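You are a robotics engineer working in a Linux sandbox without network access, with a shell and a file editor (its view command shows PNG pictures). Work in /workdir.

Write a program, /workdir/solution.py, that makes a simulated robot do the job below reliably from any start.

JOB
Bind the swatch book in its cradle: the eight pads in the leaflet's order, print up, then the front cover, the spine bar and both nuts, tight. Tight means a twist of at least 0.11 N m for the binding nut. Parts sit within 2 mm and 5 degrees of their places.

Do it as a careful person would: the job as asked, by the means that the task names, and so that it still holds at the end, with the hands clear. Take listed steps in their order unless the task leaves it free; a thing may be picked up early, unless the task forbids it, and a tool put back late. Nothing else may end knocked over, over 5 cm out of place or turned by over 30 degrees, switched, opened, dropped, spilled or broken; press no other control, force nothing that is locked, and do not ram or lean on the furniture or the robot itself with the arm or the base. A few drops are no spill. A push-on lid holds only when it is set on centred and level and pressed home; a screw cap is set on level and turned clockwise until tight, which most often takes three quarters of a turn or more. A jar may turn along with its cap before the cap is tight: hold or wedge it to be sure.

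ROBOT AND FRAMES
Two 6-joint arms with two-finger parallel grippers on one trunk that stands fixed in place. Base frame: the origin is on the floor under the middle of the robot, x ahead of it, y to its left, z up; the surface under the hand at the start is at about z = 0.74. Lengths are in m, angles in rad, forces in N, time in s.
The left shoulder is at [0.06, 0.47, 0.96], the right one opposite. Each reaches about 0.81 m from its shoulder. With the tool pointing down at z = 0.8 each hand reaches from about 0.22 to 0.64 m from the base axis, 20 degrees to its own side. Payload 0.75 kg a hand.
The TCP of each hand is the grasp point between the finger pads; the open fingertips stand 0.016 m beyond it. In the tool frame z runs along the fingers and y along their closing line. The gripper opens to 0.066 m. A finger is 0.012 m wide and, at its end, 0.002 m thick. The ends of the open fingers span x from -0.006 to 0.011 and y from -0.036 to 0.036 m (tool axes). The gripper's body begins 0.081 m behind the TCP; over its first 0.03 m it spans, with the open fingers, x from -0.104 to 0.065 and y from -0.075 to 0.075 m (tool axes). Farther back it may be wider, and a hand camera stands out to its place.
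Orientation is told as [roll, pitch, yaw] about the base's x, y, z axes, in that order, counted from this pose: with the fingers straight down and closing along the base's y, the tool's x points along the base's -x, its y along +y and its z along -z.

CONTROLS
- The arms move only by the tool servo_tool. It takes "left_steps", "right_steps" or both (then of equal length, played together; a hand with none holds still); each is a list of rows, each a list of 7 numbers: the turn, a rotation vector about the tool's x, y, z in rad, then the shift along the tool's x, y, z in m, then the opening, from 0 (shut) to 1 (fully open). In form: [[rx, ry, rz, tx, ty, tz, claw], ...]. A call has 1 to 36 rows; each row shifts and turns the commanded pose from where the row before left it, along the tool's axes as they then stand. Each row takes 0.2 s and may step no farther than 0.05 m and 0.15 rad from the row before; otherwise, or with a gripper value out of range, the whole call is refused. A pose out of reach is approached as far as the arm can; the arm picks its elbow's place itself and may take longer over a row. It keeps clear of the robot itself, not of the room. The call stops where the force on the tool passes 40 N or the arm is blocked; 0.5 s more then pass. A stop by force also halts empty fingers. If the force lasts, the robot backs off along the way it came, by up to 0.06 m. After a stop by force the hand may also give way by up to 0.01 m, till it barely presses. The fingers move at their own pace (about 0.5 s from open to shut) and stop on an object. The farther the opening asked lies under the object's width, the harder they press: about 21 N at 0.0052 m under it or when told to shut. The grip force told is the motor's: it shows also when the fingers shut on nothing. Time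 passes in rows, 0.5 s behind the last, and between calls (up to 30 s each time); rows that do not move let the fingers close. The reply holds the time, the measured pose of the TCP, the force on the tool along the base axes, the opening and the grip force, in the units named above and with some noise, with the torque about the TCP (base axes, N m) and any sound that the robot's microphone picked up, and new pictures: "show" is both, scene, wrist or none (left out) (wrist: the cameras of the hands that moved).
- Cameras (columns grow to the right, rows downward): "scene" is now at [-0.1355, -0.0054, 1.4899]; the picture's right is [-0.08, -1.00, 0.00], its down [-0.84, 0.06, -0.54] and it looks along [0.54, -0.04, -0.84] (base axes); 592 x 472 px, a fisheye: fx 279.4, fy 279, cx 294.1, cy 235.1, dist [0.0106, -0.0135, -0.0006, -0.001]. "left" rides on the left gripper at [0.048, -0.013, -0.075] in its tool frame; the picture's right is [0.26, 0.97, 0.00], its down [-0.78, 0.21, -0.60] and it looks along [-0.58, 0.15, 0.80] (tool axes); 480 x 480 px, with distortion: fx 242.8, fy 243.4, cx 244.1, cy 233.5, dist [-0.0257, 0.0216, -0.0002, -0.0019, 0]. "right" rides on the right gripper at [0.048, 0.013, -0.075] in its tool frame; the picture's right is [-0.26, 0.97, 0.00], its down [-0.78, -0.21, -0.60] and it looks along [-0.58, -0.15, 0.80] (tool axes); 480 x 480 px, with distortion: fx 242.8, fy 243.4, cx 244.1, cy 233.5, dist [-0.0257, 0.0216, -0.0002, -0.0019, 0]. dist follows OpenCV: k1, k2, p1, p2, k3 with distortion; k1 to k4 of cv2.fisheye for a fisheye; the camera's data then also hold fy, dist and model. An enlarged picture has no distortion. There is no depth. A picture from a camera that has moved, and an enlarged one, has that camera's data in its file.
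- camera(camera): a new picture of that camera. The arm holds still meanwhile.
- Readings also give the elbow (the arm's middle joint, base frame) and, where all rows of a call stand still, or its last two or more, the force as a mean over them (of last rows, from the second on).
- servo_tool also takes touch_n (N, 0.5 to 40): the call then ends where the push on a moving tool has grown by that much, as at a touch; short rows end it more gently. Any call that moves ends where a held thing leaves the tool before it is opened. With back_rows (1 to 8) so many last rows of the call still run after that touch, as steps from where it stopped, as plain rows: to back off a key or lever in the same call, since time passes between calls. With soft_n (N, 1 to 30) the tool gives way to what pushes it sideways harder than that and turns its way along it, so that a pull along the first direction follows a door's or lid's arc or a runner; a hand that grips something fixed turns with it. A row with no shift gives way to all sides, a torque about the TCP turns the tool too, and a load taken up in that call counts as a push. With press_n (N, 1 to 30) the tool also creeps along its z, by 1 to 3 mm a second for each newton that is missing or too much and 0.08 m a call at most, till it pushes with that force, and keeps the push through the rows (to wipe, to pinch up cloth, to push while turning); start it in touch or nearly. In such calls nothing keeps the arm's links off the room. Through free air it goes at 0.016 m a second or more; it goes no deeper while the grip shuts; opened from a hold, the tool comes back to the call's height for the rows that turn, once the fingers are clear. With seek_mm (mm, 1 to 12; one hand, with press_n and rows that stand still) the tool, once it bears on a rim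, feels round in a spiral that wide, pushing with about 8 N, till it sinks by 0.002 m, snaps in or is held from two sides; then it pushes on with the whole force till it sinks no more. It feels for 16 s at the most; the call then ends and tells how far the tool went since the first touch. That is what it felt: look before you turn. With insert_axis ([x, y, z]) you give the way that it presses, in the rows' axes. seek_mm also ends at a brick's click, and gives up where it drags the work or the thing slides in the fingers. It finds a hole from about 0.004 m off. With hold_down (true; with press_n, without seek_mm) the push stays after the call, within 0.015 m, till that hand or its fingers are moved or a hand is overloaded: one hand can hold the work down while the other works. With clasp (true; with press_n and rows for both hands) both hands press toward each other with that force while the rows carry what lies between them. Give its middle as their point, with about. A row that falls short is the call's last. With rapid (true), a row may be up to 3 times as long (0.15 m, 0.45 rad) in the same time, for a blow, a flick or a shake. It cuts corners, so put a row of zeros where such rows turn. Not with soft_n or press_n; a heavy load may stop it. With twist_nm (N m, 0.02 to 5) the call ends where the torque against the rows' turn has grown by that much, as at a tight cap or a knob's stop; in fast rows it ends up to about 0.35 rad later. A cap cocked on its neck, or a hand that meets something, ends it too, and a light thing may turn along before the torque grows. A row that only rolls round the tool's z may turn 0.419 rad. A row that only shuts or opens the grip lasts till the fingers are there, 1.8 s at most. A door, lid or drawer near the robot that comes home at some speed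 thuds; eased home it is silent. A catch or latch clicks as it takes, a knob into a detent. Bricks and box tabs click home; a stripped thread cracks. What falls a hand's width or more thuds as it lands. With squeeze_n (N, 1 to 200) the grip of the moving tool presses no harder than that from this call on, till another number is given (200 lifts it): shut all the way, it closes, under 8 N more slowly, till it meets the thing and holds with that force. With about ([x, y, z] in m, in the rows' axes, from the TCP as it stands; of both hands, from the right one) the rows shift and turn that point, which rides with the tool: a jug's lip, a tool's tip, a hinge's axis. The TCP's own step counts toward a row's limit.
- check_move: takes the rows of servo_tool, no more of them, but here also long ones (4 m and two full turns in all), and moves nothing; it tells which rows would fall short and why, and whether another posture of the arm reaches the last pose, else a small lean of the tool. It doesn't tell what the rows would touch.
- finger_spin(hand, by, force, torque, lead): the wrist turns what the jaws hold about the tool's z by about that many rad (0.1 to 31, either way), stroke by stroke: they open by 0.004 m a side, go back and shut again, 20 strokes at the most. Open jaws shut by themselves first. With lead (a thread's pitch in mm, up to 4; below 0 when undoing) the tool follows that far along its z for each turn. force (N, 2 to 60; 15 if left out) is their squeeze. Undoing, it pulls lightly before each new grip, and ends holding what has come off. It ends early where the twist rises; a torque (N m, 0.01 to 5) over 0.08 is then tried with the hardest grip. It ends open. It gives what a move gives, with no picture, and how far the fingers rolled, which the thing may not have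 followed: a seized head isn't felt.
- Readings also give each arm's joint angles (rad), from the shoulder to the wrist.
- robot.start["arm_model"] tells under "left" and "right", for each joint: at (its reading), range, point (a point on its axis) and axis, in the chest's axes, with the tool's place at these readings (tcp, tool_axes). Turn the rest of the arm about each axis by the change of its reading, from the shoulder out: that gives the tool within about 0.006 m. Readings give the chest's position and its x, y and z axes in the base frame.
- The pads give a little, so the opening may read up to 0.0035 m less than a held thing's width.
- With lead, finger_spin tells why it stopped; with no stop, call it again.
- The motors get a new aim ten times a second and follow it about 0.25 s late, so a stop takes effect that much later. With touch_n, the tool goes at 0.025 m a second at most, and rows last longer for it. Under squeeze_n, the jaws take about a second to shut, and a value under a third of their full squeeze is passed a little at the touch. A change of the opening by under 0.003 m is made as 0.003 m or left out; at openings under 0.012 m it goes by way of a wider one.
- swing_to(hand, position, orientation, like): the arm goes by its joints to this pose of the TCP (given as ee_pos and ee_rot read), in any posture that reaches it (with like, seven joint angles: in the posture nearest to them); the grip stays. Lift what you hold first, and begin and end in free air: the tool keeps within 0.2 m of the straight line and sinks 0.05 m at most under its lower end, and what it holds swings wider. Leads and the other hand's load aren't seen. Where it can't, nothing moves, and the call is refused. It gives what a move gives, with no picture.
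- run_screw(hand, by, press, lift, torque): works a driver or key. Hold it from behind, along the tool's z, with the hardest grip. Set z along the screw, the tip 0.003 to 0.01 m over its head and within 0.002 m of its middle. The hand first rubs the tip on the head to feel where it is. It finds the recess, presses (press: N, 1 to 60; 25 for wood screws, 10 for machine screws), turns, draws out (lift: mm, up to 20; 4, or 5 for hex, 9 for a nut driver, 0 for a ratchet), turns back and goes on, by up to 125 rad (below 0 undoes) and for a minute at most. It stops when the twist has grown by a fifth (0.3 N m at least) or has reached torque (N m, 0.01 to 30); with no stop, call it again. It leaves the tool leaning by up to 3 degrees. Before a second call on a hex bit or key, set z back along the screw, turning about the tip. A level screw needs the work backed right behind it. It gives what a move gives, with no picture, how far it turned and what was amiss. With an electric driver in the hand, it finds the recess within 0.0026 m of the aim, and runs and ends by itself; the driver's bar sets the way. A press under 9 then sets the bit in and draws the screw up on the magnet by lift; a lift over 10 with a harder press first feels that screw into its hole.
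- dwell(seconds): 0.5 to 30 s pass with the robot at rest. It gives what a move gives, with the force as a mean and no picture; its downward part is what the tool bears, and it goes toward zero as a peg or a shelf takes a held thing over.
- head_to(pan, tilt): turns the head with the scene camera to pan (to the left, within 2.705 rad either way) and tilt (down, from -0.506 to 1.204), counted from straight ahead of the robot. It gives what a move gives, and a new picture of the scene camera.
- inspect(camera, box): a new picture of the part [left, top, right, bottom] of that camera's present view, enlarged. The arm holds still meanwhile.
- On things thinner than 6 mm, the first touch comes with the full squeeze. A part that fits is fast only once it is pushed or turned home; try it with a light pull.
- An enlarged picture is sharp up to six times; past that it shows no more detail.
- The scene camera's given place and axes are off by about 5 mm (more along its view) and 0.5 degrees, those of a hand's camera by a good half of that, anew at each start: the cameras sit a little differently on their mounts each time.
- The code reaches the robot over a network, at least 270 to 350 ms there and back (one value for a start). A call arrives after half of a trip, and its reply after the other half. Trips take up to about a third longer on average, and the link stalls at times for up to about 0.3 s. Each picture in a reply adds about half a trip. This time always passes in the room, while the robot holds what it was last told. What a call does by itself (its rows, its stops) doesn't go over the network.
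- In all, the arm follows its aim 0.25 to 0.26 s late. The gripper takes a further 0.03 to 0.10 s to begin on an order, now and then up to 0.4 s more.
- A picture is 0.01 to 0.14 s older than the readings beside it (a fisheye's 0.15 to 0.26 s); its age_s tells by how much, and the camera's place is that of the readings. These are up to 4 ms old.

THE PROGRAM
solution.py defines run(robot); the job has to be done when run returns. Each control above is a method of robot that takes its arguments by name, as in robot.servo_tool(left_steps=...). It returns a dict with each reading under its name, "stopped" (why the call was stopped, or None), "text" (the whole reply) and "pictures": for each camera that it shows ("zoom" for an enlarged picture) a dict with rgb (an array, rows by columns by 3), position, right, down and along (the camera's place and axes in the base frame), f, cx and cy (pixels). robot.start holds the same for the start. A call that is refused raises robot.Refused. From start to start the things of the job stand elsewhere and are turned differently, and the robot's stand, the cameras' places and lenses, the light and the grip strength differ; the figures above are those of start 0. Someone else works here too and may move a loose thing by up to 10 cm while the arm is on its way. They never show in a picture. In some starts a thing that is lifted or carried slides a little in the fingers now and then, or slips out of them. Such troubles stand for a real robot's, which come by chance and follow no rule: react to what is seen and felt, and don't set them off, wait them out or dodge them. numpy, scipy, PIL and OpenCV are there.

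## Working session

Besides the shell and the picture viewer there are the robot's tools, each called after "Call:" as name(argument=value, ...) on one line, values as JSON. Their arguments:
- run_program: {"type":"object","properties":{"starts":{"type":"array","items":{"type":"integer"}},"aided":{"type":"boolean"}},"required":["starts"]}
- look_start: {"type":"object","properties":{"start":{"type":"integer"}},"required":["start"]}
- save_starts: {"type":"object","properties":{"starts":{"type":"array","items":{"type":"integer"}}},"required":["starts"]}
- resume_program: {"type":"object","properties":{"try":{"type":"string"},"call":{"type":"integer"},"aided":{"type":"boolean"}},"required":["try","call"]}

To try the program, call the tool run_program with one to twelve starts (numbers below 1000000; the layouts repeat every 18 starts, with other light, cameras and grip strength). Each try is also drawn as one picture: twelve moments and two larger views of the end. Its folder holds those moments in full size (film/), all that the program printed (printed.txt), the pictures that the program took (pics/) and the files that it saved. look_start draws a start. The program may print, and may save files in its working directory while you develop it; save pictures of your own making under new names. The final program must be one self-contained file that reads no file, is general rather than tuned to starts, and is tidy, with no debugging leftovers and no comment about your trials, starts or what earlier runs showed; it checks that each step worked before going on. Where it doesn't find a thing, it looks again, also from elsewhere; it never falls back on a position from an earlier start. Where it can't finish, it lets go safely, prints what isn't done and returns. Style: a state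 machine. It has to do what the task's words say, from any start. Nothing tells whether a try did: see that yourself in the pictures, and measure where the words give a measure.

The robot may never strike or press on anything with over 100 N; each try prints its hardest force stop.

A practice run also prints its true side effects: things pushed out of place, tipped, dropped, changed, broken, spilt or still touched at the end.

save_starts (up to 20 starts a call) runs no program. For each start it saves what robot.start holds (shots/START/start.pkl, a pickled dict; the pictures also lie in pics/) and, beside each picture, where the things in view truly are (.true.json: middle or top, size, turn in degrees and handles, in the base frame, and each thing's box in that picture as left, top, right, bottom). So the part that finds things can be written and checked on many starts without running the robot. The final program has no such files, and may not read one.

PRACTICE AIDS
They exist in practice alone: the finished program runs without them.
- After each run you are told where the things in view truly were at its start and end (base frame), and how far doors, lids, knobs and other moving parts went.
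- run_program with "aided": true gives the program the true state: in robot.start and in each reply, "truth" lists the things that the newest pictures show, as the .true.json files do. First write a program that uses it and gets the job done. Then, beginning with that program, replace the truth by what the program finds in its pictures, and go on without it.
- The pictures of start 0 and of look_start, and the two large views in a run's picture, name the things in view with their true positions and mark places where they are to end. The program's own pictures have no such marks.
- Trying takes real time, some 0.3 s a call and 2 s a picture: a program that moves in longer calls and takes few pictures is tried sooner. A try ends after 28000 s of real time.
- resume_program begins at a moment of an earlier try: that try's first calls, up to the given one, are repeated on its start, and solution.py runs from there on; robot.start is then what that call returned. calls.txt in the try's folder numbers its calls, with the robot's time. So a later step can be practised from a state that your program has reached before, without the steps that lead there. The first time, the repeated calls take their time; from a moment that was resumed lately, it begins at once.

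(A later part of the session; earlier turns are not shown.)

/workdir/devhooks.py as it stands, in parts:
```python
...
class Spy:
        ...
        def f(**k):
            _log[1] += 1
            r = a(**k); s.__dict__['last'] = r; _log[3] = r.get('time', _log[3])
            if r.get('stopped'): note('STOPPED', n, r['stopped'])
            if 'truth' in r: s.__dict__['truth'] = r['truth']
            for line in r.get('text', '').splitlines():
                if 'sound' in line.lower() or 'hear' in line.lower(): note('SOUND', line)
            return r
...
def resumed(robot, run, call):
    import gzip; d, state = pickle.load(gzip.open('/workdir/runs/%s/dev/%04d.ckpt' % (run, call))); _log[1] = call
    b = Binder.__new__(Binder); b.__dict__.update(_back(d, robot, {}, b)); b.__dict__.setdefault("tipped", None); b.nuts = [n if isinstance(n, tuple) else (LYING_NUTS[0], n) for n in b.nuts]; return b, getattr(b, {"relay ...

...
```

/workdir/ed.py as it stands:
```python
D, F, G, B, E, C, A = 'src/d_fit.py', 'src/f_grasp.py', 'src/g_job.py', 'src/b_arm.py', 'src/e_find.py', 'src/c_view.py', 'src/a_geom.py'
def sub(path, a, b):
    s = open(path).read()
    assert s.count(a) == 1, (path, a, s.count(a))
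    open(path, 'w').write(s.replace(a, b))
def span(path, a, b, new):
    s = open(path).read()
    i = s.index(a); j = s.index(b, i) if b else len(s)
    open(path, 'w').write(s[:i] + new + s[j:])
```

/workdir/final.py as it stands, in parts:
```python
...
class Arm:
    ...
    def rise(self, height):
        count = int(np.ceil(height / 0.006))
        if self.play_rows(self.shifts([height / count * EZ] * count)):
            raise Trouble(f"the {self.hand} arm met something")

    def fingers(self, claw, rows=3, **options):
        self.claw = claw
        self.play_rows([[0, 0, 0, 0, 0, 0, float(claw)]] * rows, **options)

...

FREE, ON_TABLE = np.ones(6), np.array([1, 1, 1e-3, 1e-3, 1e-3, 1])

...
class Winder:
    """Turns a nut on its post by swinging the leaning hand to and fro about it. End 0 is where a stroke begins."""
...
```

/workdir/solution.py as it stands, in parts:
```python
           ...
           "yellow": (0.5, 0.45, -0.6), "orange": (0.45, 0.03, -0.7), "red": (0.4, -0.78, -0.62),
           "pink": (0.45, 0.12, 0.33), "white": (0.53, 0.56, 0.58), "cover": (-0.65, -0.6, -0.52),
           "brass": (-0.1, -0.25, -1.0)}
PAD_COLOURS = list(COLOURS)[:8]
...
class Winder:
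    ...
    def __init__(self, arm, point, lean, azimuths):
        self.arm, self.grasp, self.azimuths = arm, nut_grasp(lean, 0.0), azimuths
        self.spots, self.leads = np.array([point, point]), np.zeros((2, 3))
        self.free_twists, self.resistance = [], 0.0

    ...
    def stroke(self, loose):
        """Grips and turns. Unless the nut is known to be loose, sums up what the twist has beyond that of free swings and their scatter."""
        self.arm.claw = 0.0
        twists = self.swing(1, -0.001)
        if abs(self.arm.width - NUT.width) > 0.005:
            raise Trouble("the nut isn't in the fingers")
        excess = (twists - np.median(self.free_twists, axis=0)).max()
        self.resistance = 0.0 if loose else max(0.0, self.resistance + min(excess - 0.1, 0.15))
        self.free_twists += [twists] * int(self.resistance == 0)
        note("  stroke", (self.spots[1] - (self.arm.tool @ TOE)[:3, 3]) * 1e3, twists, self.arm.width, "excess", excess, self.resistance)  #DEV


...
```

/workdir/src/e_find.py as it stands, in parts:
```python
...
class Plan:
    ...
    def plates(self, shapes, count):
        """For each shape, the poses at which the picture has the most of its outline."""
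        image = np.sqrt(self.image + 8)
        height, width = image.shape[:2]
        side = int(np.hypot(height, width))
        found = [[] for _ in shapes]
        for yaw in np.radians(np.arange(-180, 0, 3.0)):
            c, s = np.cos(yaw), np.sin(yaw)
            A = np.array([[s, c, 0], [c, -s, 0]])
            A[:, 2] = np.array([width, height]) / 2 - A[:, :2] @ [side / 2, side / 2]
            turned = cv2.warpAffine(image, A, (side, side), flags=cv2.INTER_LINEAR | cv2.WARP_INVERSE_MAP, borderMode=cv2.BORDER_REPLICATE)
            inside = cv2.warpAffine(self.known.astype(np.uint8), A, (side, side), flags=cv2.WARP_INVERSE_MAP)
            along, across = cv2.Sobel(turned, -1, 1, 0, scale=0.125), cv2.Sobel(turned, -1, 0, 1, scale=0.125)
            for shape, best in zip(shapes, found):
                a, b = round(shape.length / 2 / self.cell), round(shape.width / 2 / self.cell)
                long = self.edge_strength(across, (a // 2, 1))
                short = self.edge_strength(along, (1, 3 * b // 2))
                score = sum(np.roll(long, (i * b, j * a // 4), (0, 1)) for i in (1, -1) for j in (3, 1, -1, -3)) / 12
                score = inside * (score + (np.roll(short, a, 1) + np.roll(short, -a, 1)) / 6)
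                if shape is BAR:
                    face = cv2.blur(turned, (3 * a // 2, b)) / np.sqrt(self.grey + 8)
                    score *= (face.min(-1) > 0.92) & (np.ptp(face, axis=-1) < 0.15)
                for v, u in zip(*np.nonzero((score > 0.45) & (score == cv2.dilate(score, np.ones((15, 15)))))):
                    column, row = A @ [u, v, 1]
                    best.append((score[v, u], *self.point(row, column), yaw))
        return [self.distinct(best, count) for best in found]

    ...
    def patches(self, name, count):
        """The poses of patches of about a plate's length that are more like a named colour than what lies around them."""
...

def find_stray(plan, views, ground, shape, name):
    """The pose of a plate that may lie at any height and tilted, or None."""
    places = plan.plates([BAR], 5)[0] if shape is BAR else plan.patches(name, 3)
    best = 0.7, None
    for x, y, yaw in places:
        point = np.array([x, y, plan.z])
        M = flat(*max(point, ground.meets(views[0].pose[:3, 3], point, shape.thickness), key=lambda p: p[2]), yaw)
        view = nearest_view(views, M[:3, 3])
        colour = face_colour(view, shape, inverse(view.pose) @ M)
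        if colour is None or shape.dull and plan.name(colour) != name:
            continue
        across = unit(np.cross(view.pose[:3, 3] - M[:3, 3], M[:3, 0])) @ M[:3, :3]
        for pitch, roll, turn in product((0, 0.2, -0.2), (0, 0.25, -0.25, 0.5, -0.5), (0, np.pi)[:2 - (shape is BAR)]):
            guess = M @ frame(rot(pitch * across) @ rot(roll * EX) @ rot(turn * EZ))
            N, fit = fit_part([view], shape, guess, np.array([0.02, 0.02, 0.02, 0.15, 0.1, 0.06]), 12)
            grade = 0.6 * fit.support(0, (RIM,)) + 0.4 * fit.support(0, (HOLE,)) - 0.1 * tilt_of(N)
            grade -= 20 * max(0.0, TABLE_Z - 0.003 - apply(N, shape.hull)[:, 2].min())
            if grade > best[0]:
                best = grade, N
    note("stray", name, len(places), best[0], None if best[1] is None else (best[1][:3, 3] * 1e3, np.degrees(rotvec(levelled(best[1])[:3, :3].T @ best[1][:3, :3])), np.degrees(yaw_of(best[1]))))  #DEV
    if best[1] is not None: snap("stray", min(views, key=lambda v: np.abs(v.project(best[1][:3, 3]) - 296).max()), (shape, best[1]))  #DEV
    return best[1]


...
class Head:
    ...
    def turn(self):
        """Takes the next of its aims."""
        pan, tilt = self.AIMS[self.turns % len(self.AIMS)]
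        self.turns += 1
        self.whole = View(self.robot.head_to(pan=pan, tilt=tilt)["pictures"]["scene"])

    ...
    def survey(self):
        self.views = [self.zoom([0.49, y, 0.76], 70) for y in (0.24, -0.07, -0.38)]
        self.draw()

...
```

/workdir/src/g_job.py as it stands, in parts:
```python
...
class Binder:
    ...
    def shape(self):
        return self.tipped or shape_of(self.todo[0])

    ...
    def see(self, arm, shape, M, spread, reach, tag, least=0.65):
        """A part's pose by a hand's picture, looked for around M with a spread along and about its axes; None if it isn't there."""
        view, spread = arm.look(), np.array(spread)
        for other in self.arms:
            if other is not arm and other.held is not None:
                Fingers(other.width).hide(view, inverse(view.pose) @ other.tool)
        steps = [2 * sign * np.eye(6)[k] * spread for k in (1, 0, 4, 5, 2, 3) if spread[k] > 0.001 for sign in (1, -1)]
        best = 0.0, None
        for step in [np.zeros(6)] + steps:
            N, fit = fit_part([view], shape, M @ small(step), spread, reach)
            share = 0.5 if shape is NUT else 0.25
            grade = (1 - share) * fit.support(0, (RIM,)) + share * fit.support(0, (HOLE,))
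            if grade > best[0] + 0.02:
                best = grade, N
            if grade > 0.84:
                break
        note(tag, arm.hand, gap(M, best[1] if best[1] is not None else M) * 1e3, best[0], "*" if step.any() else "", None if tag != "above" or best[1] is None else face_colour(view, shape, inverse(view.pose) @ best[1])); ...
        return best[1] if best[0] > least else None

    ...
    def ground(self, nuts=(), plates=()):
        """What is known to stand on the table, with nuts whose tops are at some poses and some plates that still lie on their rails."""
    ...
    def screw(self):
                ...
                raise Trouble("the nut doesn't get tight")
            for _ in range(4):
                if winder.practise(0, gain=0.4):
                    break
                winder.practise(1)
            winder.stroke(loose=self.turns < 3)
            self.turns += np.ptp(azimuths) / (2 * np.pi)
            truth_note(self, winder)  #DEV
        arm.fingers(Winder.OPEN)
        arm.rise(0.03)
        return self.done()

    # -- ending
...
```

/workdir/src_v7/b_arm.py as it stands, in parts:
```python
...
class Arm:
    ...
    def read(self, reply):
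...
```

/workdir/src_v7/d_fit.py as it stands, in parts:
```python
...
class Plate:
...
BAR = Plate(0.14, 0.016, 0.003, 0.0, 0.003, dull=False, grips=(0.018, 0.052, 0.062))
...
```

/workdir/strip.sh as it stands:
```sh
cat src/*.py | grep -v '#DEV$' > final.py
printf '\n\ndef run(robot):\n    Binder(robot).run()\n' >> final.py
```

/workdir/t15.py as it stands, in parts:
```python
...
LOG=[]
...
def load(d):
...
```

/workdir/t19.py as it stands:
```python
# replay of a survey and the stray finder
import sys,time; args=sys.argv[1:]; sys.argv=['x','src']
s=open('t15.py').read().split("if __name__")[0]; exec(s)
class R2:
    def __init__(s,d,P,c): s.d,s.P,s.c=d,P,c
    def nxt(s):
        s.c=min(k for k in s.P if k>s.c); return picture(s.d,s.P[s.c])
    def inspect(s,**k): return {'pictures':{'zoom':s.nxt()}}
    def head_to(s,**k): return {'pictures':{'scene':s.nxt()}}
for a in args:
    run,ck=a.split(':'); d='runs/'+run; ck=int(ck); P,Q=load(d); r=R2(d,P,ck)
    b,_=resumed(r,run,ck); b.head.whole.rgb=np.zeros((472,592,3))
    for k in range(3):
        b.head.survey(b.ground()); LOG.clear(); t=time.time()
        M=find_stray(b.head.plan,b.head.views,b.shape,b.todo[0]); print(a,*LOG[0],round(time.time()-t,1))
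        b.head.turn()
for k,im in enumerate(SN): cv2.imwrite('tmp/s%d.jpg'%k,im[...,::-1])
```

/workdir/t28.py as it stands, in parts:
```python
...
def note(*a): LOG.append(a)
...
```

Call:
resume_program(try="048_start98", call=334)

```text
start 98: the program ran to its end; ended at 1576 s after 343 calls; force stops 2, the hardest at 40 N; side effects: none; picture: runs/054_start98/film.png
truly, at the start (base frame, m): purple swatch pad middle [0.509, -0.257, 0.76], turned -99.0 degrees; blue swatch pad middle [0.398, 0.227, 0.76], turned -113.0 degrees; green swatch pad middle [0.552, 0.161, 0.76], turned -113.0 degrees; yellow swatch pad middle [0.343, -0.231, 0.76], turned -99.0 degrees; orange swatch pad middle [0.32, 0.26, 0.76], turned -113.0 degrees; red swatch pad middle [0.592, -0.269, 0.76], turned -99.0 degrees; pink swatch pad middle [0.475, 0.194, 0.76], turned -113.0 degrees; white swatch pad middle [0.426, -0.244, 0.76], turned -99.0 degrees; front cover middle [0.321, -0.045, 0.759], turned -92.0 degrees; spine bar middle [0.406, -0.048, 0.759], turned -92.0 degrees; binding nut middle [0.431, -0.389, 0.746], turned -83.0 degrees; binding nut middle [0.51, -0.371, 0.746], turned 97.0 degrees; cover rest middle [0.361, -0.046, 0.749], turned -92.0 degrees; pad rest middle [0.467, -0.25, 0.749], turned -99.0 degrees; back cover middle [0.518, -0.01, 0.791], turned -90.0 degrees; pad rest middle [0.436, 0.211, 0.749], turned -113.0 degrees
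truly, at the end (base frame, m): blue swatch pad middle [0.517, -0.009, 0.772], turned -90.0 degrees; red swatch pad middle [0.518, -0.011, 0.792], turned -89.0 degrees; white swatch pad middle [0.518, -0.011, 0.802], turned -89.0 degrees; front cover middle [0.517, -0.011, 0.806], turned -90.0 degrees; spine bar middle [0.533, -0.01, 0.809], turned -90.0 degrees; binding nut middle [0.431, -0.389, 0.746], turned -83.0 degrees; binding nut middle [0.51, -0.371, 0.746], turned 97.0 degrees; pad rest middle [0.476, -0.251, 0.749], turned -98.0 degrees; yellow t-shirt middle [0.508, 0.658, 0.753], its own corners (two of the hem, then the upper outer ends) [[0.301, 0.792, 0.742], [0.441, 0.493, 0.744], [0.535, 0.533, 0.741], [0.646, 0.878, 0.742]], the middle of its top edge [0.636, 0.587, 0.742], 58% lying open; pad rest middle [0.436, 0.211, 0.749], turned -113.0 degrees
In pick: the left arm met something
In pick: the bar isn't in the fingers
In pick: the bar isn't in the fingers
In pick: the bar isn't where it was
In pick: the bar isn't where it was
In pick: the bar isn't where it was
```

```bash
cd /workdir; grep -v "hover\|sink\|dip\|practise\|stroke \[\|nut?\|== choose\|== pick\|== survey\|  grasp" runs/054_start98/log.txt | sed "s/'back.*\],//; s/np.float64//g; s/array//g" | cut -c1-170 | head -150; ls runs/054_start98/dev | grep -v ckpt | tr '\n' ' '
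```

```text
 334 == thread ['bar'] t=0 real=1
 336 DROP [519.34 -17.38 850.  ]
 336 == recover ['bar'] t=764 real=8
 342 stray bar 5 0.8044 (([496.44,  -1.61, 790.4 ]), ([-12.47,   2.11,   0.23]), (-88.67345704177892))
 342 survey [] {'bar': [0.496, -0.002, 0.79], 'back': [0.516, -0.014, 0.765]} []
 342 stray plan 25.71 left [-52.    0.   -2.5] [38.  0.] [318.49 -47.66 761.51]
 344 above left [  7.35  -3.71   4.16   1.12 -38.13 -35.46] 0.6548 * [86.07 84.62 86.26]
 348 STOPPED servo_tool stopped in row 15 (left hand): the force on the tool passed its limit at 40 N (the readings are from after the stop); the commanded pose is now th
 348 TROUBLE the left arm met something
 349 == recover ['bar'] t=807 real=84
 355 stray bar 5 0.8692 (([482.83, -23.96, 807.06]), ([-7.48,  3.39,  0.22]), (-87.22647762768156))
 355 survey [] {'bar': [0.483, -0.024, 0.807], 'back': [0.516, -0.014, 0.765]} []
 355 stray plan 2.193 left [-52.    0.   -2.5] [38.  0.] [318.49 -47.66 761.51]
 357 above left [ -2.01  17.21  -4.83 -10.42 -19.58 -62.57] 0.6607 * [93.57 92.41 93.86]
 365 down left [  1.18  -1.12  -1.99   2.96 -46.56   3.09] 0.6945 * None
 366 STOPPED servo_tool stopped in row 2 (left hand): the force on the tool passed its limit at 40 N (the readings are from after the stop); the commanded pose is now the
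 367 at grasp [ 11.27  -1.   -12.87   9.93 -24.11  12.55]
 368 width 0
 369 TROUBLE the bar isn't in the fingers
 370 == recover ['bar'] t=867 real=408
 376 stray bar 5 0.9934 (([511.38, -16.63, 809.75]), ([ 3.75, -0.64,  0.02]), (-86.29414711805364))
 376 survey [] {'bar': [0.511, -0.017, 0.81], 'back': [0.516, -0.014, 0.765]} []
 376 stray plan 1.774 left [-18.    0.   -2.5] [38.  0.] [318.49 -47.66 761.51]
 378 above left [  0.03  -0.21   1.36 -35.53  11.15  10.02] 0.9911  [245.88 242.13 239.92]
 380 down left [ 0.32 -0.02  0.13 -1.88  3.72 -0.38] 0.9455  None
 386 at grasp [ 0.22 -1.77 -0.37  6.54 14.5  -9.03]
 387 width 0.0152
 390 held left [  0.32  -1.02  -0.02   1.18 -40.4    8.22] 0.9464  None
 390 == relay ['bar'] t=912 real=520
 406 stray bar 5 0.9995 (([319.47, -50.63, 757.76]), ([-0.13,  0.25,  0.  ]), (-92.19008514295795))
 406 survey [] {'bar': [0.318, -0.05, 0.761], 'back': [0.516, -0.014, 0.765]} []
 408 book right [ 1.65  0.74  0.87  0.46  0.03  1.84  0.5   0.62 -0.78 -3.13 -2.75 -2.7 ] [0.956140350877193] [1.0, 0.9]
 410 above right [ 0.1  -0.11  0.34 -0.14  3.47  4.08] 0.97  [254.32 254.28 253.98]
 414 down right [ 0.25  0.82 -0.64  0.48 -0.84 -1.34] 0.875  None
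 419 at grasp [ 3.11  0.32 -0.73 -5.71  0.38 -3.25]
 420 width 0.0156
 422 held right [ -2.56   1.79   0.67  -7.7    7.12 -15.26] 0.8929  None
 422 == thread ['bar'] t=986 real=588
 424 DROP [526.44 -16.34 830.  ]
 424 == recover ['bar'] t=993 real=596
 430 stray bar 5 0.9963 (([521.98, -17.96, 810.61]), ([ 2.05,  0.5 , -0.01]), (-89.87091329254058))
 430 survey [] {'bar': [0.522, -0.018, 0.811], 'back': [0.517, -0.015, 0.766]} []
 430 stray plan 1.811 right [18.   0.  -2.5] [-38.   0.] [ 422.86 -247.05  760.86]
 432 above right [  0.21   0.43  -0.49 -28.41  -5.01  -4.53] 0.9911  [254.13 254.29 254.25]
 434 down right [ 0.06  0.1  -0.05 -1.16 -0.81 -0.54] 0.9643  None
 443 at grasp [ 2.18  1.25  0.69  3.14 14.55 -1.06]
 444 width 0.0152
 447 held right [-1.09  0.02  0.24 -0.45 29.29 -1.01] 0.9079  None
 447 == relay ['bar'] t=1040 real=682
 465 stray bar 5 0.9886 (([ 426.49, -246.85,  757.49]), ([ 2.1 ,  0.77, -0.01]), (-98.07621709021073))
 465 survey [] {'bar': [0.424, -0.246, 0.761], 'back': [0.517, -0.015, 0.766]} []
 467 book right [-0.35  0.12 -0.72  0.64  0.8  -0.72  0.14  0.56 -0.84  0.88  0.09 -3.56] [0.9824561403508771] [1.0, 1.0]
 469 above right [-0.1   0.09  0.24  0.14  3.8   4.2 ] 0.9554  [254.25 254.42 254.13]
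 471 down right [-0.2   0.15 -0.06  0.27 -2.08 -1.52] 0.8929  None
 475 at grasp [-4.11 -1.8   1.59  2.63  7.21  8.12]
 476 width 0.032
 476 TROUBLE the bar isn't in the fingers
 477 == recover ['bar'] t=1111 real=755
 483 stray bar 5 0.9946 (([ 427.77, -247.16,  755.17]), ([ 3.08, -0.24,  0.01]), (-98.90839890471474))
 483 survey [] {'bar': [0.428, -0.247, 0.755], 'back': [0.517, -0.015, 0.765]} []
 483 stray plan 1.215 right [62.  0. -5.] [-30.   0.] [ 422.86 -247.05  760.86]
 485 above right [ -0.85  -3.76   5.71 -13.94  -6.53   8.64] 0.875  [254.26 254.14 250.88]
 488 down right [-0.2  -0.05 -0.19  1.34 -1.06 -2.45] 0.875  None
 490 at grasp [-1.01 -1.08 -0.67 -9.71 14.88 -0.87]
 491 width 0.0152
 494 held right [ 0.01 -0.13  0.95 -9.81 13.1  -6.6 ] 0.875  None
 494 == relay ['bar'] t=1151 real=791
 510 stray bar 5 0.9962 (([ 423.42, -246.14,  759.21]), ([ 1.62,  1.42, -0.02]), (-98.43172760961579))
 510 survey [] {'bar': [0.422, -0.246, 0.761], 'back': [0.517, -0.015, 0.765]} []
 512 book right [-0.12  0.04  0.48  0.78  1.14 -0.64  0.11  0.56 -0.86  2.21 -1.09 -2.79] [0.9824561403508771] [0.9375, 1.0]
 514 above right [-0.51 -0.11  0.17 -0.45 -1.09  3.28] 0.9432  [254.37 254.06 254.06]
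 516 down right [ 0.31  0.49 -0.09  0.36 -1.03 -0.99] 0.875  None
 522 at grasp [ 2.13 -0.69 -1.28 -1.29 15.04  4.69]
 523 width 0.0156
 525 held right [-0.26 -2.95  0.18  0.19  8.09  2.93] 0.875  None
 525 == thread ['bar'] t=1214 real=851
 527 DROP [ 472.08 -141.87  860.  ]
 527 == recover ['bar'] t=1219 real=856
 533 stray bar 5 0.9965 (([ 455.88, -131.16,  749.42]), ([ 1.96, -0.51,  0.01]), (-78.58590956990615))
 533 survey [] {'bar': [0.456, -0.131, 0.749], 'back': [0.517, -0.015, 0.766]} []
 533 stray plan 0.682 right [18.  0. -5.] [-30.   0.] [ 422.86 -247.05  760.86]
 535 above right [  1.19   2.88  -3.15 -47.16 -32.28 -23.85] 0.9911  [254.14 254.07 254.13]
 538 down right [-0.16 -0.05 -0.07 -2.05  4.4  -0.91] 0.9643  None
 541 at grasp [ -0.1    0.2    0.12   8.68 -10.11   3.4 ]
 542 width 0.0152
 545 held right [  0.16   2.15   0.01 -17.86   6.52  -0.89] 0.9286  None
 545 == relay ['bar'] t=1259 real=893
 556 stray bar 5 0.9962 (([ 423.46, -246.2 ,  759.8 ]), ([ 1.69,  1.34, -0.02]), (-98.58981337610125))
 556 survey [] {'bar': [0.423, -0.246, 0.761], 'back': [0.517, -0.015, 0.766]} []
 558 book right [-0.07  0.33 -0.35  0.68  0.44  1.31  0.18  0.64 -0.74 -0.41 -0.98 -3.12] [0.9649122807017544] [1.0, 0.9]
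 560 above right [-0.55  0.52  1.6  -0.28  2.59  4.46] 0.9479  [254.57 254.49 254.34]
 563 down right [ 0.22 -0.36 -1.28  1.41 -1.84 -2.19] 0.875  None
 569 at grasp [ 2.23  3.69 -0.7   3.14 10.23  1.15]
 570 width 0.0156
 572 held right [ 0.11  1.98  0.11 -2.55 10.5  -1.08] 0.8571  None
 572 == thread ['bar'] t=1322 real=951
 574 DROP [533.38 -14.75 840.  ]
 574 == recover ['bar'] t=1330 real=958
 580 stray bar 5 0.9095 (([514.12, -22.07, 771.87]), ([-6.23, -8.51, -0.46]), (-97.92602729127123))
 580 survey [] {'bar': [0.514, -0.022, 0.772], 'back': [0.517, -0.015, 0.766]} []
 580 stray plan 33.43 right [62.   0.  -2.5] [-30.   0.] [ 422.86 -247.05  760.86]
 582 above right [  3.71 -14.27   1.99   1.72   8.33  31.31] 0.2201 * [131.35 129.36 128.86]
 582 TROUBLE the bar isn't where it was
 583 == recover ['bar'] t=1356 real=992
 589 stray bar 5 0.8627 (([535.33, -22.63, 784.35]), ([17.71, -8.76,  1.37]), (-70.74716894004395))
 589 survey [] {'bar': [0.535, -0.023, 0.784], 'back': [0.517, -0.015, 0.766]} []
 589 stray plan 24.22 right [62.   0.  -2.5] [-38.   0.] [318.49 -47.66 761.51]
 591 above right [  1.57 -13.26   4.52 -18.43  24.55  39.31] 0.378 * [107.36 105.67 104.86]
 591 TROUBLE the bar isn't where it was
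 592 == recover ['bar'] t=1384 real=1039
 599 stray bar 5 0.9708 (([508.75, -22.06, 802.17]), ([ 3.64, -1.21,  0.04]), (-68.5286014626376))
 599 survey [] {'bar': [0.643, 0.143, 0.761], 'back': [0.517, -0.015, 0.766]} []
 601 book left [-1.28 -0.92 -0.53 -0.08 -0.94 -5.25  0.61 -0.4  -0.81 -1.76  1.07 -7.98] [0.868421052631579] [1.0, 0.8125]
 603 above left [-0.94 12.82 -1.3  -1.33  5.03 16.58] 0.5762 * [178.48 170.8  161.45]
 603 TROUBLE the bar isn't where it was
 604 == recover ['bar'] t=1419 real=1070
 611 stray bar 5 0.9709 (([500.46, -23.  , 811.76]), ([ 3.72,  0.77, -0.03]), (-66.76233646175746))
 611 survey [] {'bar': [0.5, -0.023, 0.812], 'back': [0.516, -0.013, 0.765]} []
 611 stray plan 0.821 left [-18.   0.  -5.] [30.  0.] [318.49 -47.66 761.51]
 613 above left [  0.56   1.    -1.51 -26.5   -4.23 -16.96] 0.9732  [245.02 241.7  239.7 ]
 615 down left [ 0.09  0.04  0.37 -0.71 -5.57  1.34] 0.917  None
 621 at grasp [ 3.04 -2.23 -0.75  3.92  0.34  6.46]
 622 width 0.0152
 625 held left [  1.23   3.05   0.41  16.23 -50.51 -14.57] 0.8924  None
 625 == relay ['bar'] t=1466 real=1158
 643 stray bar 5 0.9976 (([319.27, -49.43, 757.92]), ([ 0.35,  1.33, -0.  ]), (-91.20467391114947))
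 643 survey [] {'bar': [0.318, -0.049, 0.761], 'back': [0.516, -0.013, 0.765]} []
 645 book right [ 1.4   0.19  0.06  0.63 -0.16  5.47  0.64  0.4  -0.79  0.4  -1.93  3.76] [0.9385964912280702] [1.0, 1.0]
 647 above right [-0.6   0.15 -0.51  2.1   4.35  1.37] 0.95  [254.22 254.16 250.61]
 649 down right [ 0.58  0.57  0.53 -0.23 -2.3  -1.45] 0.9107  None
 656 at grasp [ 1.61 -1.66 -0.2  -7.23 -1.96 -2.01]
 657 width 0.0156
 659 held right [-2.09 -1.64  0.23 -3.24  4.79 -9.67] 0.875  None
 659 == thread ['bar'] t=1547 real=1239
 661 held right [-0.04  0.11  0.47  3.56 -3.03 -0.26] 0.875  None
 667 held right [ 0.02  0.05  0.35  2.06  1.28 -0.25] 0.8929  None
 669 released 3.432 3.292
 671 == check_plate ['bar'] t=1566 real=1287
 673 book right [ 0.35  0.37  0.09  0.19  0.62 -3.9  -0.15 -0.45  0.19 -0.32  2.78  0.75] [1.0, 0.9210526315789473] [0.9285714285714286, 0.8]
 677 survey [] {'back': [0.517, -0.015, 0.765]} [((0.0), ([ 507.12, -375.62,  751.7 ])), ((0.0), ([ 428.14, -393.2 ,  751.71]))]
0342_001_stray.jpg 0342_002_plan.jpg 0344_003_above.jpg 0349_004_trouble.jpg 0355_005_stray.jpg 0355_006_plan.jpg 0357_007_above.jpg 0365_008_down.jpg 0369_009_gripped.jpg 0370_010_trouble.jpg 0376_011_stray.jpg 0376_012_plan.jpg 0378_013_above.jpg 0380_014_down.jpg 0388_015_gripped.jpg 0390_016_held.jpg 0406_017_stray.jpg 0406_018_plan.jpg 0408_019_book.jpg 0410_020_above.jpg 0414_021_down.jpg 0422_022_held.jpg 0430_023_stray.jpg 0430_024_plan.jpg 0432_025_above.jpg 0434_026_down.jpg 0445_027_gripped.jpg 0447_028_held.jpg 0465_029_stray.jpg 0465_030_plan.jpg 0467_031_book.jpg 0469_032_above.jpg 0471_033_down.jpg 0477_034_trouble.jpg 0483_035_stray.jpg 0483_036_plan.jpg 0485_037_above.jpg 0488_038_down.jpg 0492_039_gripped.jpg 0494_040_held.jpg 0510_041_stray.jpg 0510_042_plan.jpg 0512_043_book.jpg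 0514_044_above.jpg 0516_045_down.jpg 0525_046_held.jpg 0533_047_stray.jpg 0533_048_plan.jpg 0535_049_above.jpg 0538_050_down.jpg 0543_051_gripped.jpg 0545_052_held.jpg 0556_053_stray.jpg 0556_054_plan.jpg 0558_055_book.jpg 0560_056_above.jpg 0563_057_down.jpg 0572_058_held.jpg 0580_059_stray.jpg 0580_060_plan.jpg 0582_061_above.jpg 0583_062_trouble.jpg 0589_063_stray.jpg 0589_064_plan.jpg 0591_065_above.jpg 0592_066_trouble.jpg 0599_067_stray.jpg 0599_068_plan.jpg 0601_069_book.jpg 0603_070_above.jpg 0604_071_trouble.jpg 0611_072_stray.jpg 0611_073_plan.jpg 0613_074_above.jpg 0615_075_down.jpg 0623_076_gripped.jpg 0625_077_held.jpg 0643_078_stray.jpg 0643_079_plan.jpg 0645_080_book.jpg 0647_081_above.jpg 0649_082_down.jpg 0659_083_held.jpg 0661_084_held.jpg 0663_085_hover.jpg 0667_086_held.jpg 0673_087_book.jpg 0677_088_plan.jpg 
```

```bash
cd /workdir && grep -h "stray [a-z]* [0-9] " runs/04[4-7]*/log.txt | sed "s/np.float64//g; s/array//g" | cut -c1-140 | head -20; cat > t31.py <<'EOF'
import sys,time; args=sys.argv[1:]; sys.argv=['x','src']
exec(open('t19.py').read().split("for a in args")[0].split("sys.argv=['x','src']")[1])
from multiprocessing import Pool
def one(a):
    run,ck=a; d='runs/'+run; P,Q=load(d); r=R2(d,P,ck)
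    b,_=resumed(r,run,ck); b.head.whole.rgb=np.zeros((472,592,3))
    if len(b.misses)>1: b.head.turn()
    b.head.survey(); LOG.clear(); t=time.time()
    M=find_stray(b.head.plan,b.head.views,b.ground(),b.shape,b.todo[0])
    return '%s %d n=%d %.3f %s %.1fs'%(run,ck,LOG[0][2],LOG[0][3],None if M is None else (np.round(LOG[0][4][0]).tolist(),np.round(LOG[0][4][1]).tolist(),round(LOG[0][4][2])),time.time()-t)
J=[(d[5:],int(l.split()[0])) for d in args for l in open(d+'/log.txt') if '== survey' in l and 'nut' not in l]
with Pool(2) as p: print('\n'.join(p.map(one,J)))
EOF
cat > e36.py <<'EOF'
from ed import *
sub(E,"if shape is BAR:\n                    face","if not shape.dull:\n                    face")
sub(E,"places = plan.plates([BAR], 5)[0] if shape is BAR else plan.patches(name, 3)\n    best = 0.7, None","places = sum(plan.plates([BAR, RAISED_BAR], 4), []) if shape is BAR else plan.patches(name, 3)\n    best = 0.93 if shape is BAR else 0.7, None")
sub(E,"def find_stray(",'''RAISED_BAR = Plate(0.15, 0.018, 0.003, 0.0, dull=False)  # how large the bar is in the plan when it lies on the book


def find_stray(''')
EOF
PYTHONPATH=. python e36.py; time python t31.py runs/054_start98 runs/053_start98
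```

```text
 194 stray orange 2 0.9589 (([367.5 , 182.54, 758.55]), ([-23.55,   0.63,   0.13]), (-88.1485842267535))
 185 stray yellow 2 0.9645 (([341.73, -86.58, 755.31]), ([20.36,  0.22, -0.04]), (-92.37299815636212))
 347 stray white 2 0.8514 (([526.38,  -6.05, 819.14]), ([27.82,  0.34, -0.08]), (-89.38481201819742))multiprocessing.pool.RemoteTraceback: 
"""
Traceback (most recent call last):
  File "/workdir/t31.py", line 5, in one
    run,ck=a; d='runs/'+run; P,Q=load(d); r=R2(d,P,ck)
                                 ~~~~^^^
  File "<string>", line 19, in load
IndexError: index 236 is out of bounds for axis 0 with size 236
"""

The above exception was the direct cause of the following exception:

Traceback (most recent call last):
  File "/workdir/t31.py", line 12, in <module>
    with Pool(2) as p: print('\n'.join(p.map(one,J)))
                                       ~~~~~^^^^^^^
IndexError: index 236 is out of bounds for axis 0 with size 236

real	0m0.661s
user	0m0.657s
sys	0m0.098s
```

```bash
cd /workdir && sed -n 1,32p t15.py; head -3 runs/054_start98/calls.txt; grep -n "inspect" runs/054_start98/calls.txt | sed -n '1,20p' | cut -c1-120; ls runs/054_start98/pics | grep zoom.png | head -14 | tr '\n' ' '
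```

```text
# offline replay of the looks at the finished stack
import sys,re,glob,json,gzip,pickle,os
src=sys.argv[1]
exec(''.join(open(f).read() for f in sorted(glob.glob(src+'/*.py')))+open('devhooks.py').read())
def note(*a): LOG.append(a)
SN=[]
_snap=snap
def keep(tag,im): SN.append(im)
LOG=[]
class R:
    def camera(s,camera): return {'pictures':{camera:s.pic}}
def load(d):
    calls=[l.split() for l in open(d+'/calls.txt')]
    pics=sorted([f for f in os.listdir(d+'/pics') if f.endswith('png')],key=lambda f:int(f.split('_')[0]))[3:]
    rec=np.loadtxt(d+'/rec.txt'); P={};Q={};i=j=0; last={}
    for c in calls:
        n=int(c[0])
        if c[3] in('camera','inspect','head_to'): P[n]=pics[i]; i+=1; Q[n]=dict(last)
        elif c[3] in('servo_tool','swing_to'): last['left' if rec[j,0] else 'right']=rec[j,1:7]; j+=1
    return P,Q
def picture(d,f):
    p=json.load(open(d+'/pics/'+f[:-3]+'json')); p['rgb']=cv2.imread(d+'/pics/'+f)[...,::-1]; return p
if __name__=='__main__':
  for d in sorted(glob.glob('runs/043_*')):
    P,Q=load(d); L=open(d+'/log.txt').read().splitlines(); r=R(); b=None; n=0
    for k,l in enumerate(L):
        c=int(l.split()[0])
        if '== set_nut' in l:
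            b,_=resumed(r,d[5:],c); n=0; tip=None
        elif '==' in l: b=None
        if b is None: continue
        arm=b.arm
1 6.4 s servo_tool
2 13.1 s servo_tool
3 14.7 s head_to
4:4 15.2 s inspect
5:5 15.9 s inspect
6:6 16.4 s inspect
7:7 17.0 s inspect
49:49 162.0 s inspect
50:50 162.6 s inspect
51:51 163.1 s inspect
340:340 773.1 s inspect
341:341 773.7 s inspect
342:342 774.2 s inspect
349:349 807.2 s inspect
353:353 817.4 s inspect
354:354 817.9 s inspect
355:355 818.4 s inspect
370:370 867.7 s inspect
374:374 878.0 s inspect
375:375 878.5 s inspect
376:376 879.0 s inspect
404:404 940.8 s inspect
405:405 941.3 s inspect
387_zoom.png 388_zoom.png 389_zoom.png 397_zoom.png 401_zoom.png 402_zoom.png 403_zoom.png 419_zoom.png 423_zoom.png 424_zoom.png 425_zoom.png 454_zoom.png 455_zoom.png 456_zoom.png 
```

```bash
cd /workdir && python - <<'EOF'
s=open('t31.py').read()
s=s.replace("def one(a):",'''def load(d):
    calls=[int(l.split()[0]) for l in open(d+'/calls.txt') if l.split()[3] in('camera','inspect','head_to')]
    pics=sorted([f for f in os.listdir(d+'/pics') if f.endswith('png')],key=lambda f:int(f.split('_')[0]))
    return dict(zip(calls[::-1],pics[::-1])),None
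def one(a):''')
open('t31.py','w').write(s)
EOF
time python t31.py runs/054_start98 runs/053_start98
```

```text
054_start98 338 n=8 0.995 ([519.0, -19.0, 808.0], [3.0, 1.0, -0.0], -90) 8.5s
054_start98 351 n=8 0.996 ([522.0, -24.0, 808.0], [3.0, 0.0, -0.0], -92) 8.7s
054_start98 372 n=8 0.993 ([511.0, -17.0, 810.0], [4.0, -1.0, 0.0], -86) 8.4s
054_start98 402 n=8 1.000 ([319.0, -51.0, 758.0], [-0.0, 0.0, 0.0], -92) 8.6s
054_start98 426 n=8 0.996 ([522.0, -18.0, 811.0], [2.0, 0.0, -0.0], -90) 8.5s
054_start98 461 n=8 0.989 ([426.0, -247.0, 757.0], [2.0, 1.0, -0.0], -98) 8.8s
054_start98 479 n=8 0.930 None 8.4s
054_start98 506 n=8 0.996 ([423.0, -246.0, 759.0], [2.0, 1.0, -0.0], -98) 8.5s
054_start98 529 n=8 0.997 ([456.0, -131.0, 750.0], [2.0, -0.0, 0.0], -79) 8.9s
054_start98 552 n=8 0.996 ([423.0, -246.0, 760.0], [2.0, 1.0, -0.0], -99) 8.7s
054_start98 576 n=8 0.930 None 8.9s
054_start98 585 n=8 0.930 None 8.7s
054_start98 594 n=8 0.976 ([512.0, -22.0, 798.0], [5.0, -3.0, 0.0], -70) 8.9s
054_start98 606 n=8 0.971 ([493.0, -23.0, 820.0], [3.0, 2.0, -0.0], -65) 8.7s
054_start98 639 n=8 0.998 ([319.0, -49.0, 758.0], [1.0, 1.0, -0.0], -91) 8.7s
053_start98 338 n=8 0.993 ([399.0, -50.0, 758.0], [4.0, 1.0, -0.0], -84) 8.6s
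053_start98 360 n=8 0.994 ([397.0, -49.0, 758.0], [3.0, 1.0, -0.0], -89) 8.5s
053_start98 382 n=8 0.999 ([443.0, -37.0, 741.0], [0.0, 1.0, -0.0], -89) 8.8s
053_start98 393 n=8 0.999 ([443.0, -37.0, 741.0], [0.0, 1.0, -0.0], -89) 8.6s
053_start98 411 n=8 0.975 ([443.0, -38.0, 741.0], [-1.0, 1.0, 0.0], -90) 8.7s
053_start98 444 n=8 0.999 ([320.0, -50.0, 757.0], [0.0, 1.0, -0.0], -93) 8.6s
053_start98 466 n=8 0.990 ([443.0, -21.0, 742.0], [-0.0, 1.0, 0.0], -85) 8.9s
053_start98 477 n=8 0.990 ([443.0, -21.0, 742.0], [0.0, 1.0, -0.0], -85) 8.5s
053_start98 507 n=8 0.999 ([320.0, -49.0, 757.0], [0.0, -0.0, 0.0], -92) 8.8s
053_start98 528 n=8 0.995 ([507.0, -17.0, 810.0], [3.0, 1.0, -0.0], -90) 8.5s
053_start98 539 n=8 0.995 ([507.0, -17.0, 810.0], [3.0, 1.0, -0.0], -90) 7.0s
053_start98 544 n=8 0.995 ([507.0, -17.0, 810.0], [3.0, 1.0, -0.0], -90) 6.3s
053_start98 548 n=8 0.994 ([507.0, -17.0, 809.0], [3.0, 1.0, -0.0], -90) 6.4s
053_start98 552 n=8 0.995 ([507.0, -17.0, 809.0], [3.0, 1.0, -0.0], -90) 8.6s
053_start98 556 n=8 0.995 ([507.0, -17.0, 809.0], [3.0, 1.0, -0.0], -90) 7.0s
053_start98 560 n=8 0.995 ([507.0, -17.0, 810.0], [3.0, 1.0, -0.0], -90) 6.4s
053_start98 564 n=8 0.994 ([507.0, -17.0, 809.0], [3.0, 1.0, -0.0], -90) 6.4s
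real	2m15.193s
user	4m25.676s
sys	0m1.190s
```

```bash
cd /workdir && sed -i 's/plan.plates(\[BAR, RAISED_BAR\], 4)/plan.plates([BAR, RAISED_BAR], 5)/' src/e_find.py && sh strip.sh && python - <<'EOF'
import ast,re,builtins,collections
s=open('final.py').read(); t=ast.parse(s)
names=collections.Counter(re.findall(r'[A-Za-z_]\w*',re.sub(r'""".*?"""|#.*','',s,flags=0)))
defs=set()
for n in ast.walk(t):
    if isinstance(n,(ast.FunctionDef,ast.ClassDef)): defs.add(n.name)
    elif isinstance(n,ast.Name) and isinstance(n.ctx,ast.Store): defs.add(n.id)
    elif isinstance(n,ast.Attribute) and isinstance(n.ctx,ast.Store): defs.add(n.attr)
    elif isinstance(n,ast.arg): defs.add(n.arg)
    elif isinstance(n,ast.alias): defs.add(n.asname or n.name)
print('used once',[d for d in defs if names[d]<2])
print('undefined',{n.id for n in ast.walk(t) if isinstance(n,ast.Name) and isinstance(n.ctx,ast.Load) and n.id not in defs and not hasattr(builtins,n.id)})
loads={n.attr for n in ast.walk(t) if isinstance(n,ast.Attribute) and isinstance(n.ctx,ast.Load)}
print('attrs never read',{n.attr for n in ast.walk(t) if isinstance(n,ast.Attribute) and isinstance(n.ctx,ast.Store)}-loads)
for f in ast.walk(t):
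    if isinstance(f,ast.FunctionDef):
        L={n.id for n in ast.walk(f) if isinstance(n,ast.Name) and isinstance(n.ctx,ast.Load)}
        S={n.id for n in ast.walk(f) if isinstance(n,ast.Name) and isinstance(n.ctx,ast.Store)}|{a.arg for a in f.args.args}
        u=S-L-{'_','self'}
        if u: print(f.name,'unused',u)
print(len(s.splitlines()),'lines; longest',max(map(len,s.splitlines())))
print([l for l in s.splitlines() if '#' in l and not l.startswith('# ---')])
print([l.strip() for l in s.splitlines() if 'print(' in l or 'open(' in l or 'note(' in l])
EOF
grep -n '"brass"\|COLOURS' final.py; grep -n '"above"\|"down"\|"held"\|"nut")\|tag' final.py | cut -c1-170
```

```text
used once ['FREE', 'tag']
undefined {'trouble'}
attrs never read set()
edges unused {'eye'}
see unused {'tag'}
1953 lines; longest 152
['    # offsets of the six joints, then shift and turn of the shoulder, then of the tool', '    GIVE = 0.0013  # how much lower the tool reads than it is while it bears on something', '    # -- where the tool truly is', '    # -- moving', "# A part's origin is the middle of its top face; x runs along it, y toward its holes, z up.", 'RAISED_BAR = Plate(0.15, 0.018, 0.003, 0.0, dull=False)  # how large the bar is in the plan when it lies on the book', '    # -- looking', '    # -- taking and leaving', '            arm.rise(-0.005)  # so that the fingertip stays on the ground while the slanted jaws shut', '    # -- plates', '    # -- nuts', '    # -- ending']
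['print("The book is bound.")', 'print("While letting go:", trouble)', 'print("Not done:", ", ".join(self.todo))', 'print(f"In {state.__name__}: {trouble}")']
863:        gap, name = min((colour_gap(self.tint(colour), name), name) for name in PAD_COLOURS + ["cover"])
936:COLOURS = {"purple": (0.0, -0.64, 0.05), "blue": (-0.75, -0.14, 0.37), "green": (-0.69, -0.02, -0.52),
939:           "brass": (-0.1, -0.25, -1.0)}
940:PAD_COLOURS = list(COLOURS)[:8]
945:    d = tint - COLOURS[name]
1057:        gaps = np.array([[colour_gap(tint, name) for name in PAD_COLOURS] for tint in tints])
1059:        readings.append((gaps[panels, colours].max(), [PAD_COLOURS[k] for k in colours], corners))
485:        u, _, v = np.linalg.svd(np.column_stack([picture["right"], picture["down"], picture["along"]]))
1489:    def see(self, arm, shape, M, spread, reach, tag, least=0.65):
1511:        M = self.see(arm, shape, arm.tool @ arm.held, spread, reach, "held", 0.5 if shape is NUT else 0.65)
1592:        N = self.see(arm, shape, M, far, 16, "above")
1595:            N = self.see(arm, shape, N, near, 8, "down")
1874:        M = self.see(self.arm, NUT, flat(*winder.spots[end, :2], top, 0), [0.002, 0.002, 0.0002, 0.01, 0.01, 1e-5], 12, "nut")
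```

```bash
cd /workdir && cat > e37.py <<'EOF'
from ed import *
sub(D,"FREE, ON_TABLE = np.ones(6), np.array([1, 1, 1e-3, 1e-3, 1e-3, 1])","ON_TABLE = np.array([1, 1, 1e-3, 1e-3, 1e-3, 1])")
sub(E,''' "cover": (-0.65, -0.6, -0.52),
           "brass": (-0.1, -0.25, -1.0)}''',''' "cover": (-0.65, -0.6, -0.52)}''')
sub(G,"spread, reach, tag, least=0.65):","spread, reach, least=0.65):")
sub(G,"        note(tag, arm.hand,","        import sys; tag = sys._getframe(1).f_code.co_name + str(reach)  #DEV\n        note(tag, arm.hand,")
sub(G,'reach, "held", 0.5','reach, 0.5')
sub(G,'far, 16, "above")','far, 16)')
sub(G,'near, 8, "down")','near, 8)')
sub(G,'1e-5], 12, "nut")','1e-5], 12)')
sub(F,"self.free_twists, self.resistance = [], 0.0","self.free_twists, self.twist, self.resistance = [], 0.0, 0.0")
sub(F,'''        excess = (twists - np.median(self.free_twists, axis=0)).max()
        self.resistance = 0.0 if loose else max(0.0, self.resistance + min(excess - 0.1, 0.15))''','''        self.twist = (twists - np.median(self.free_twists, axis=0)).max()
        self.resistance = 0.0 if loose else max(0.0, self.resistance + min(self.twist - 0.1, 0.15))''')
sub(F,'"excess", excess,','"excess", self.twist,')
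sub(G,'''        arm.fingers(Winder.OPEN)
        arm.rise(0.03)
''','''        arm.fingers(Winder.OPEN)
        arm.rise(0.03)
        print(f"Tight: {self.todo[0]}, {self.turns:.1f} turns, {winder.twist:.2f} N m")
''')
EOF
PYTHONPATH=. python e37.py && sh strip.sh && cp final.py solution.py && cp -r src src_v8 && python -c "
import solution, ast; print('ok', len(open('solution.py').read().splitlines()))" && grep -n "DEV\|note(\|snap(\|SKIP\|SHORT" solution.py; diff <(cat src_v6/g_job.py | grep -v '#DEV$') <(cat src/g_job.py | grep -v '#DEV$') | grep -c '^[<>]'
```

```text
ok 1953
113
```

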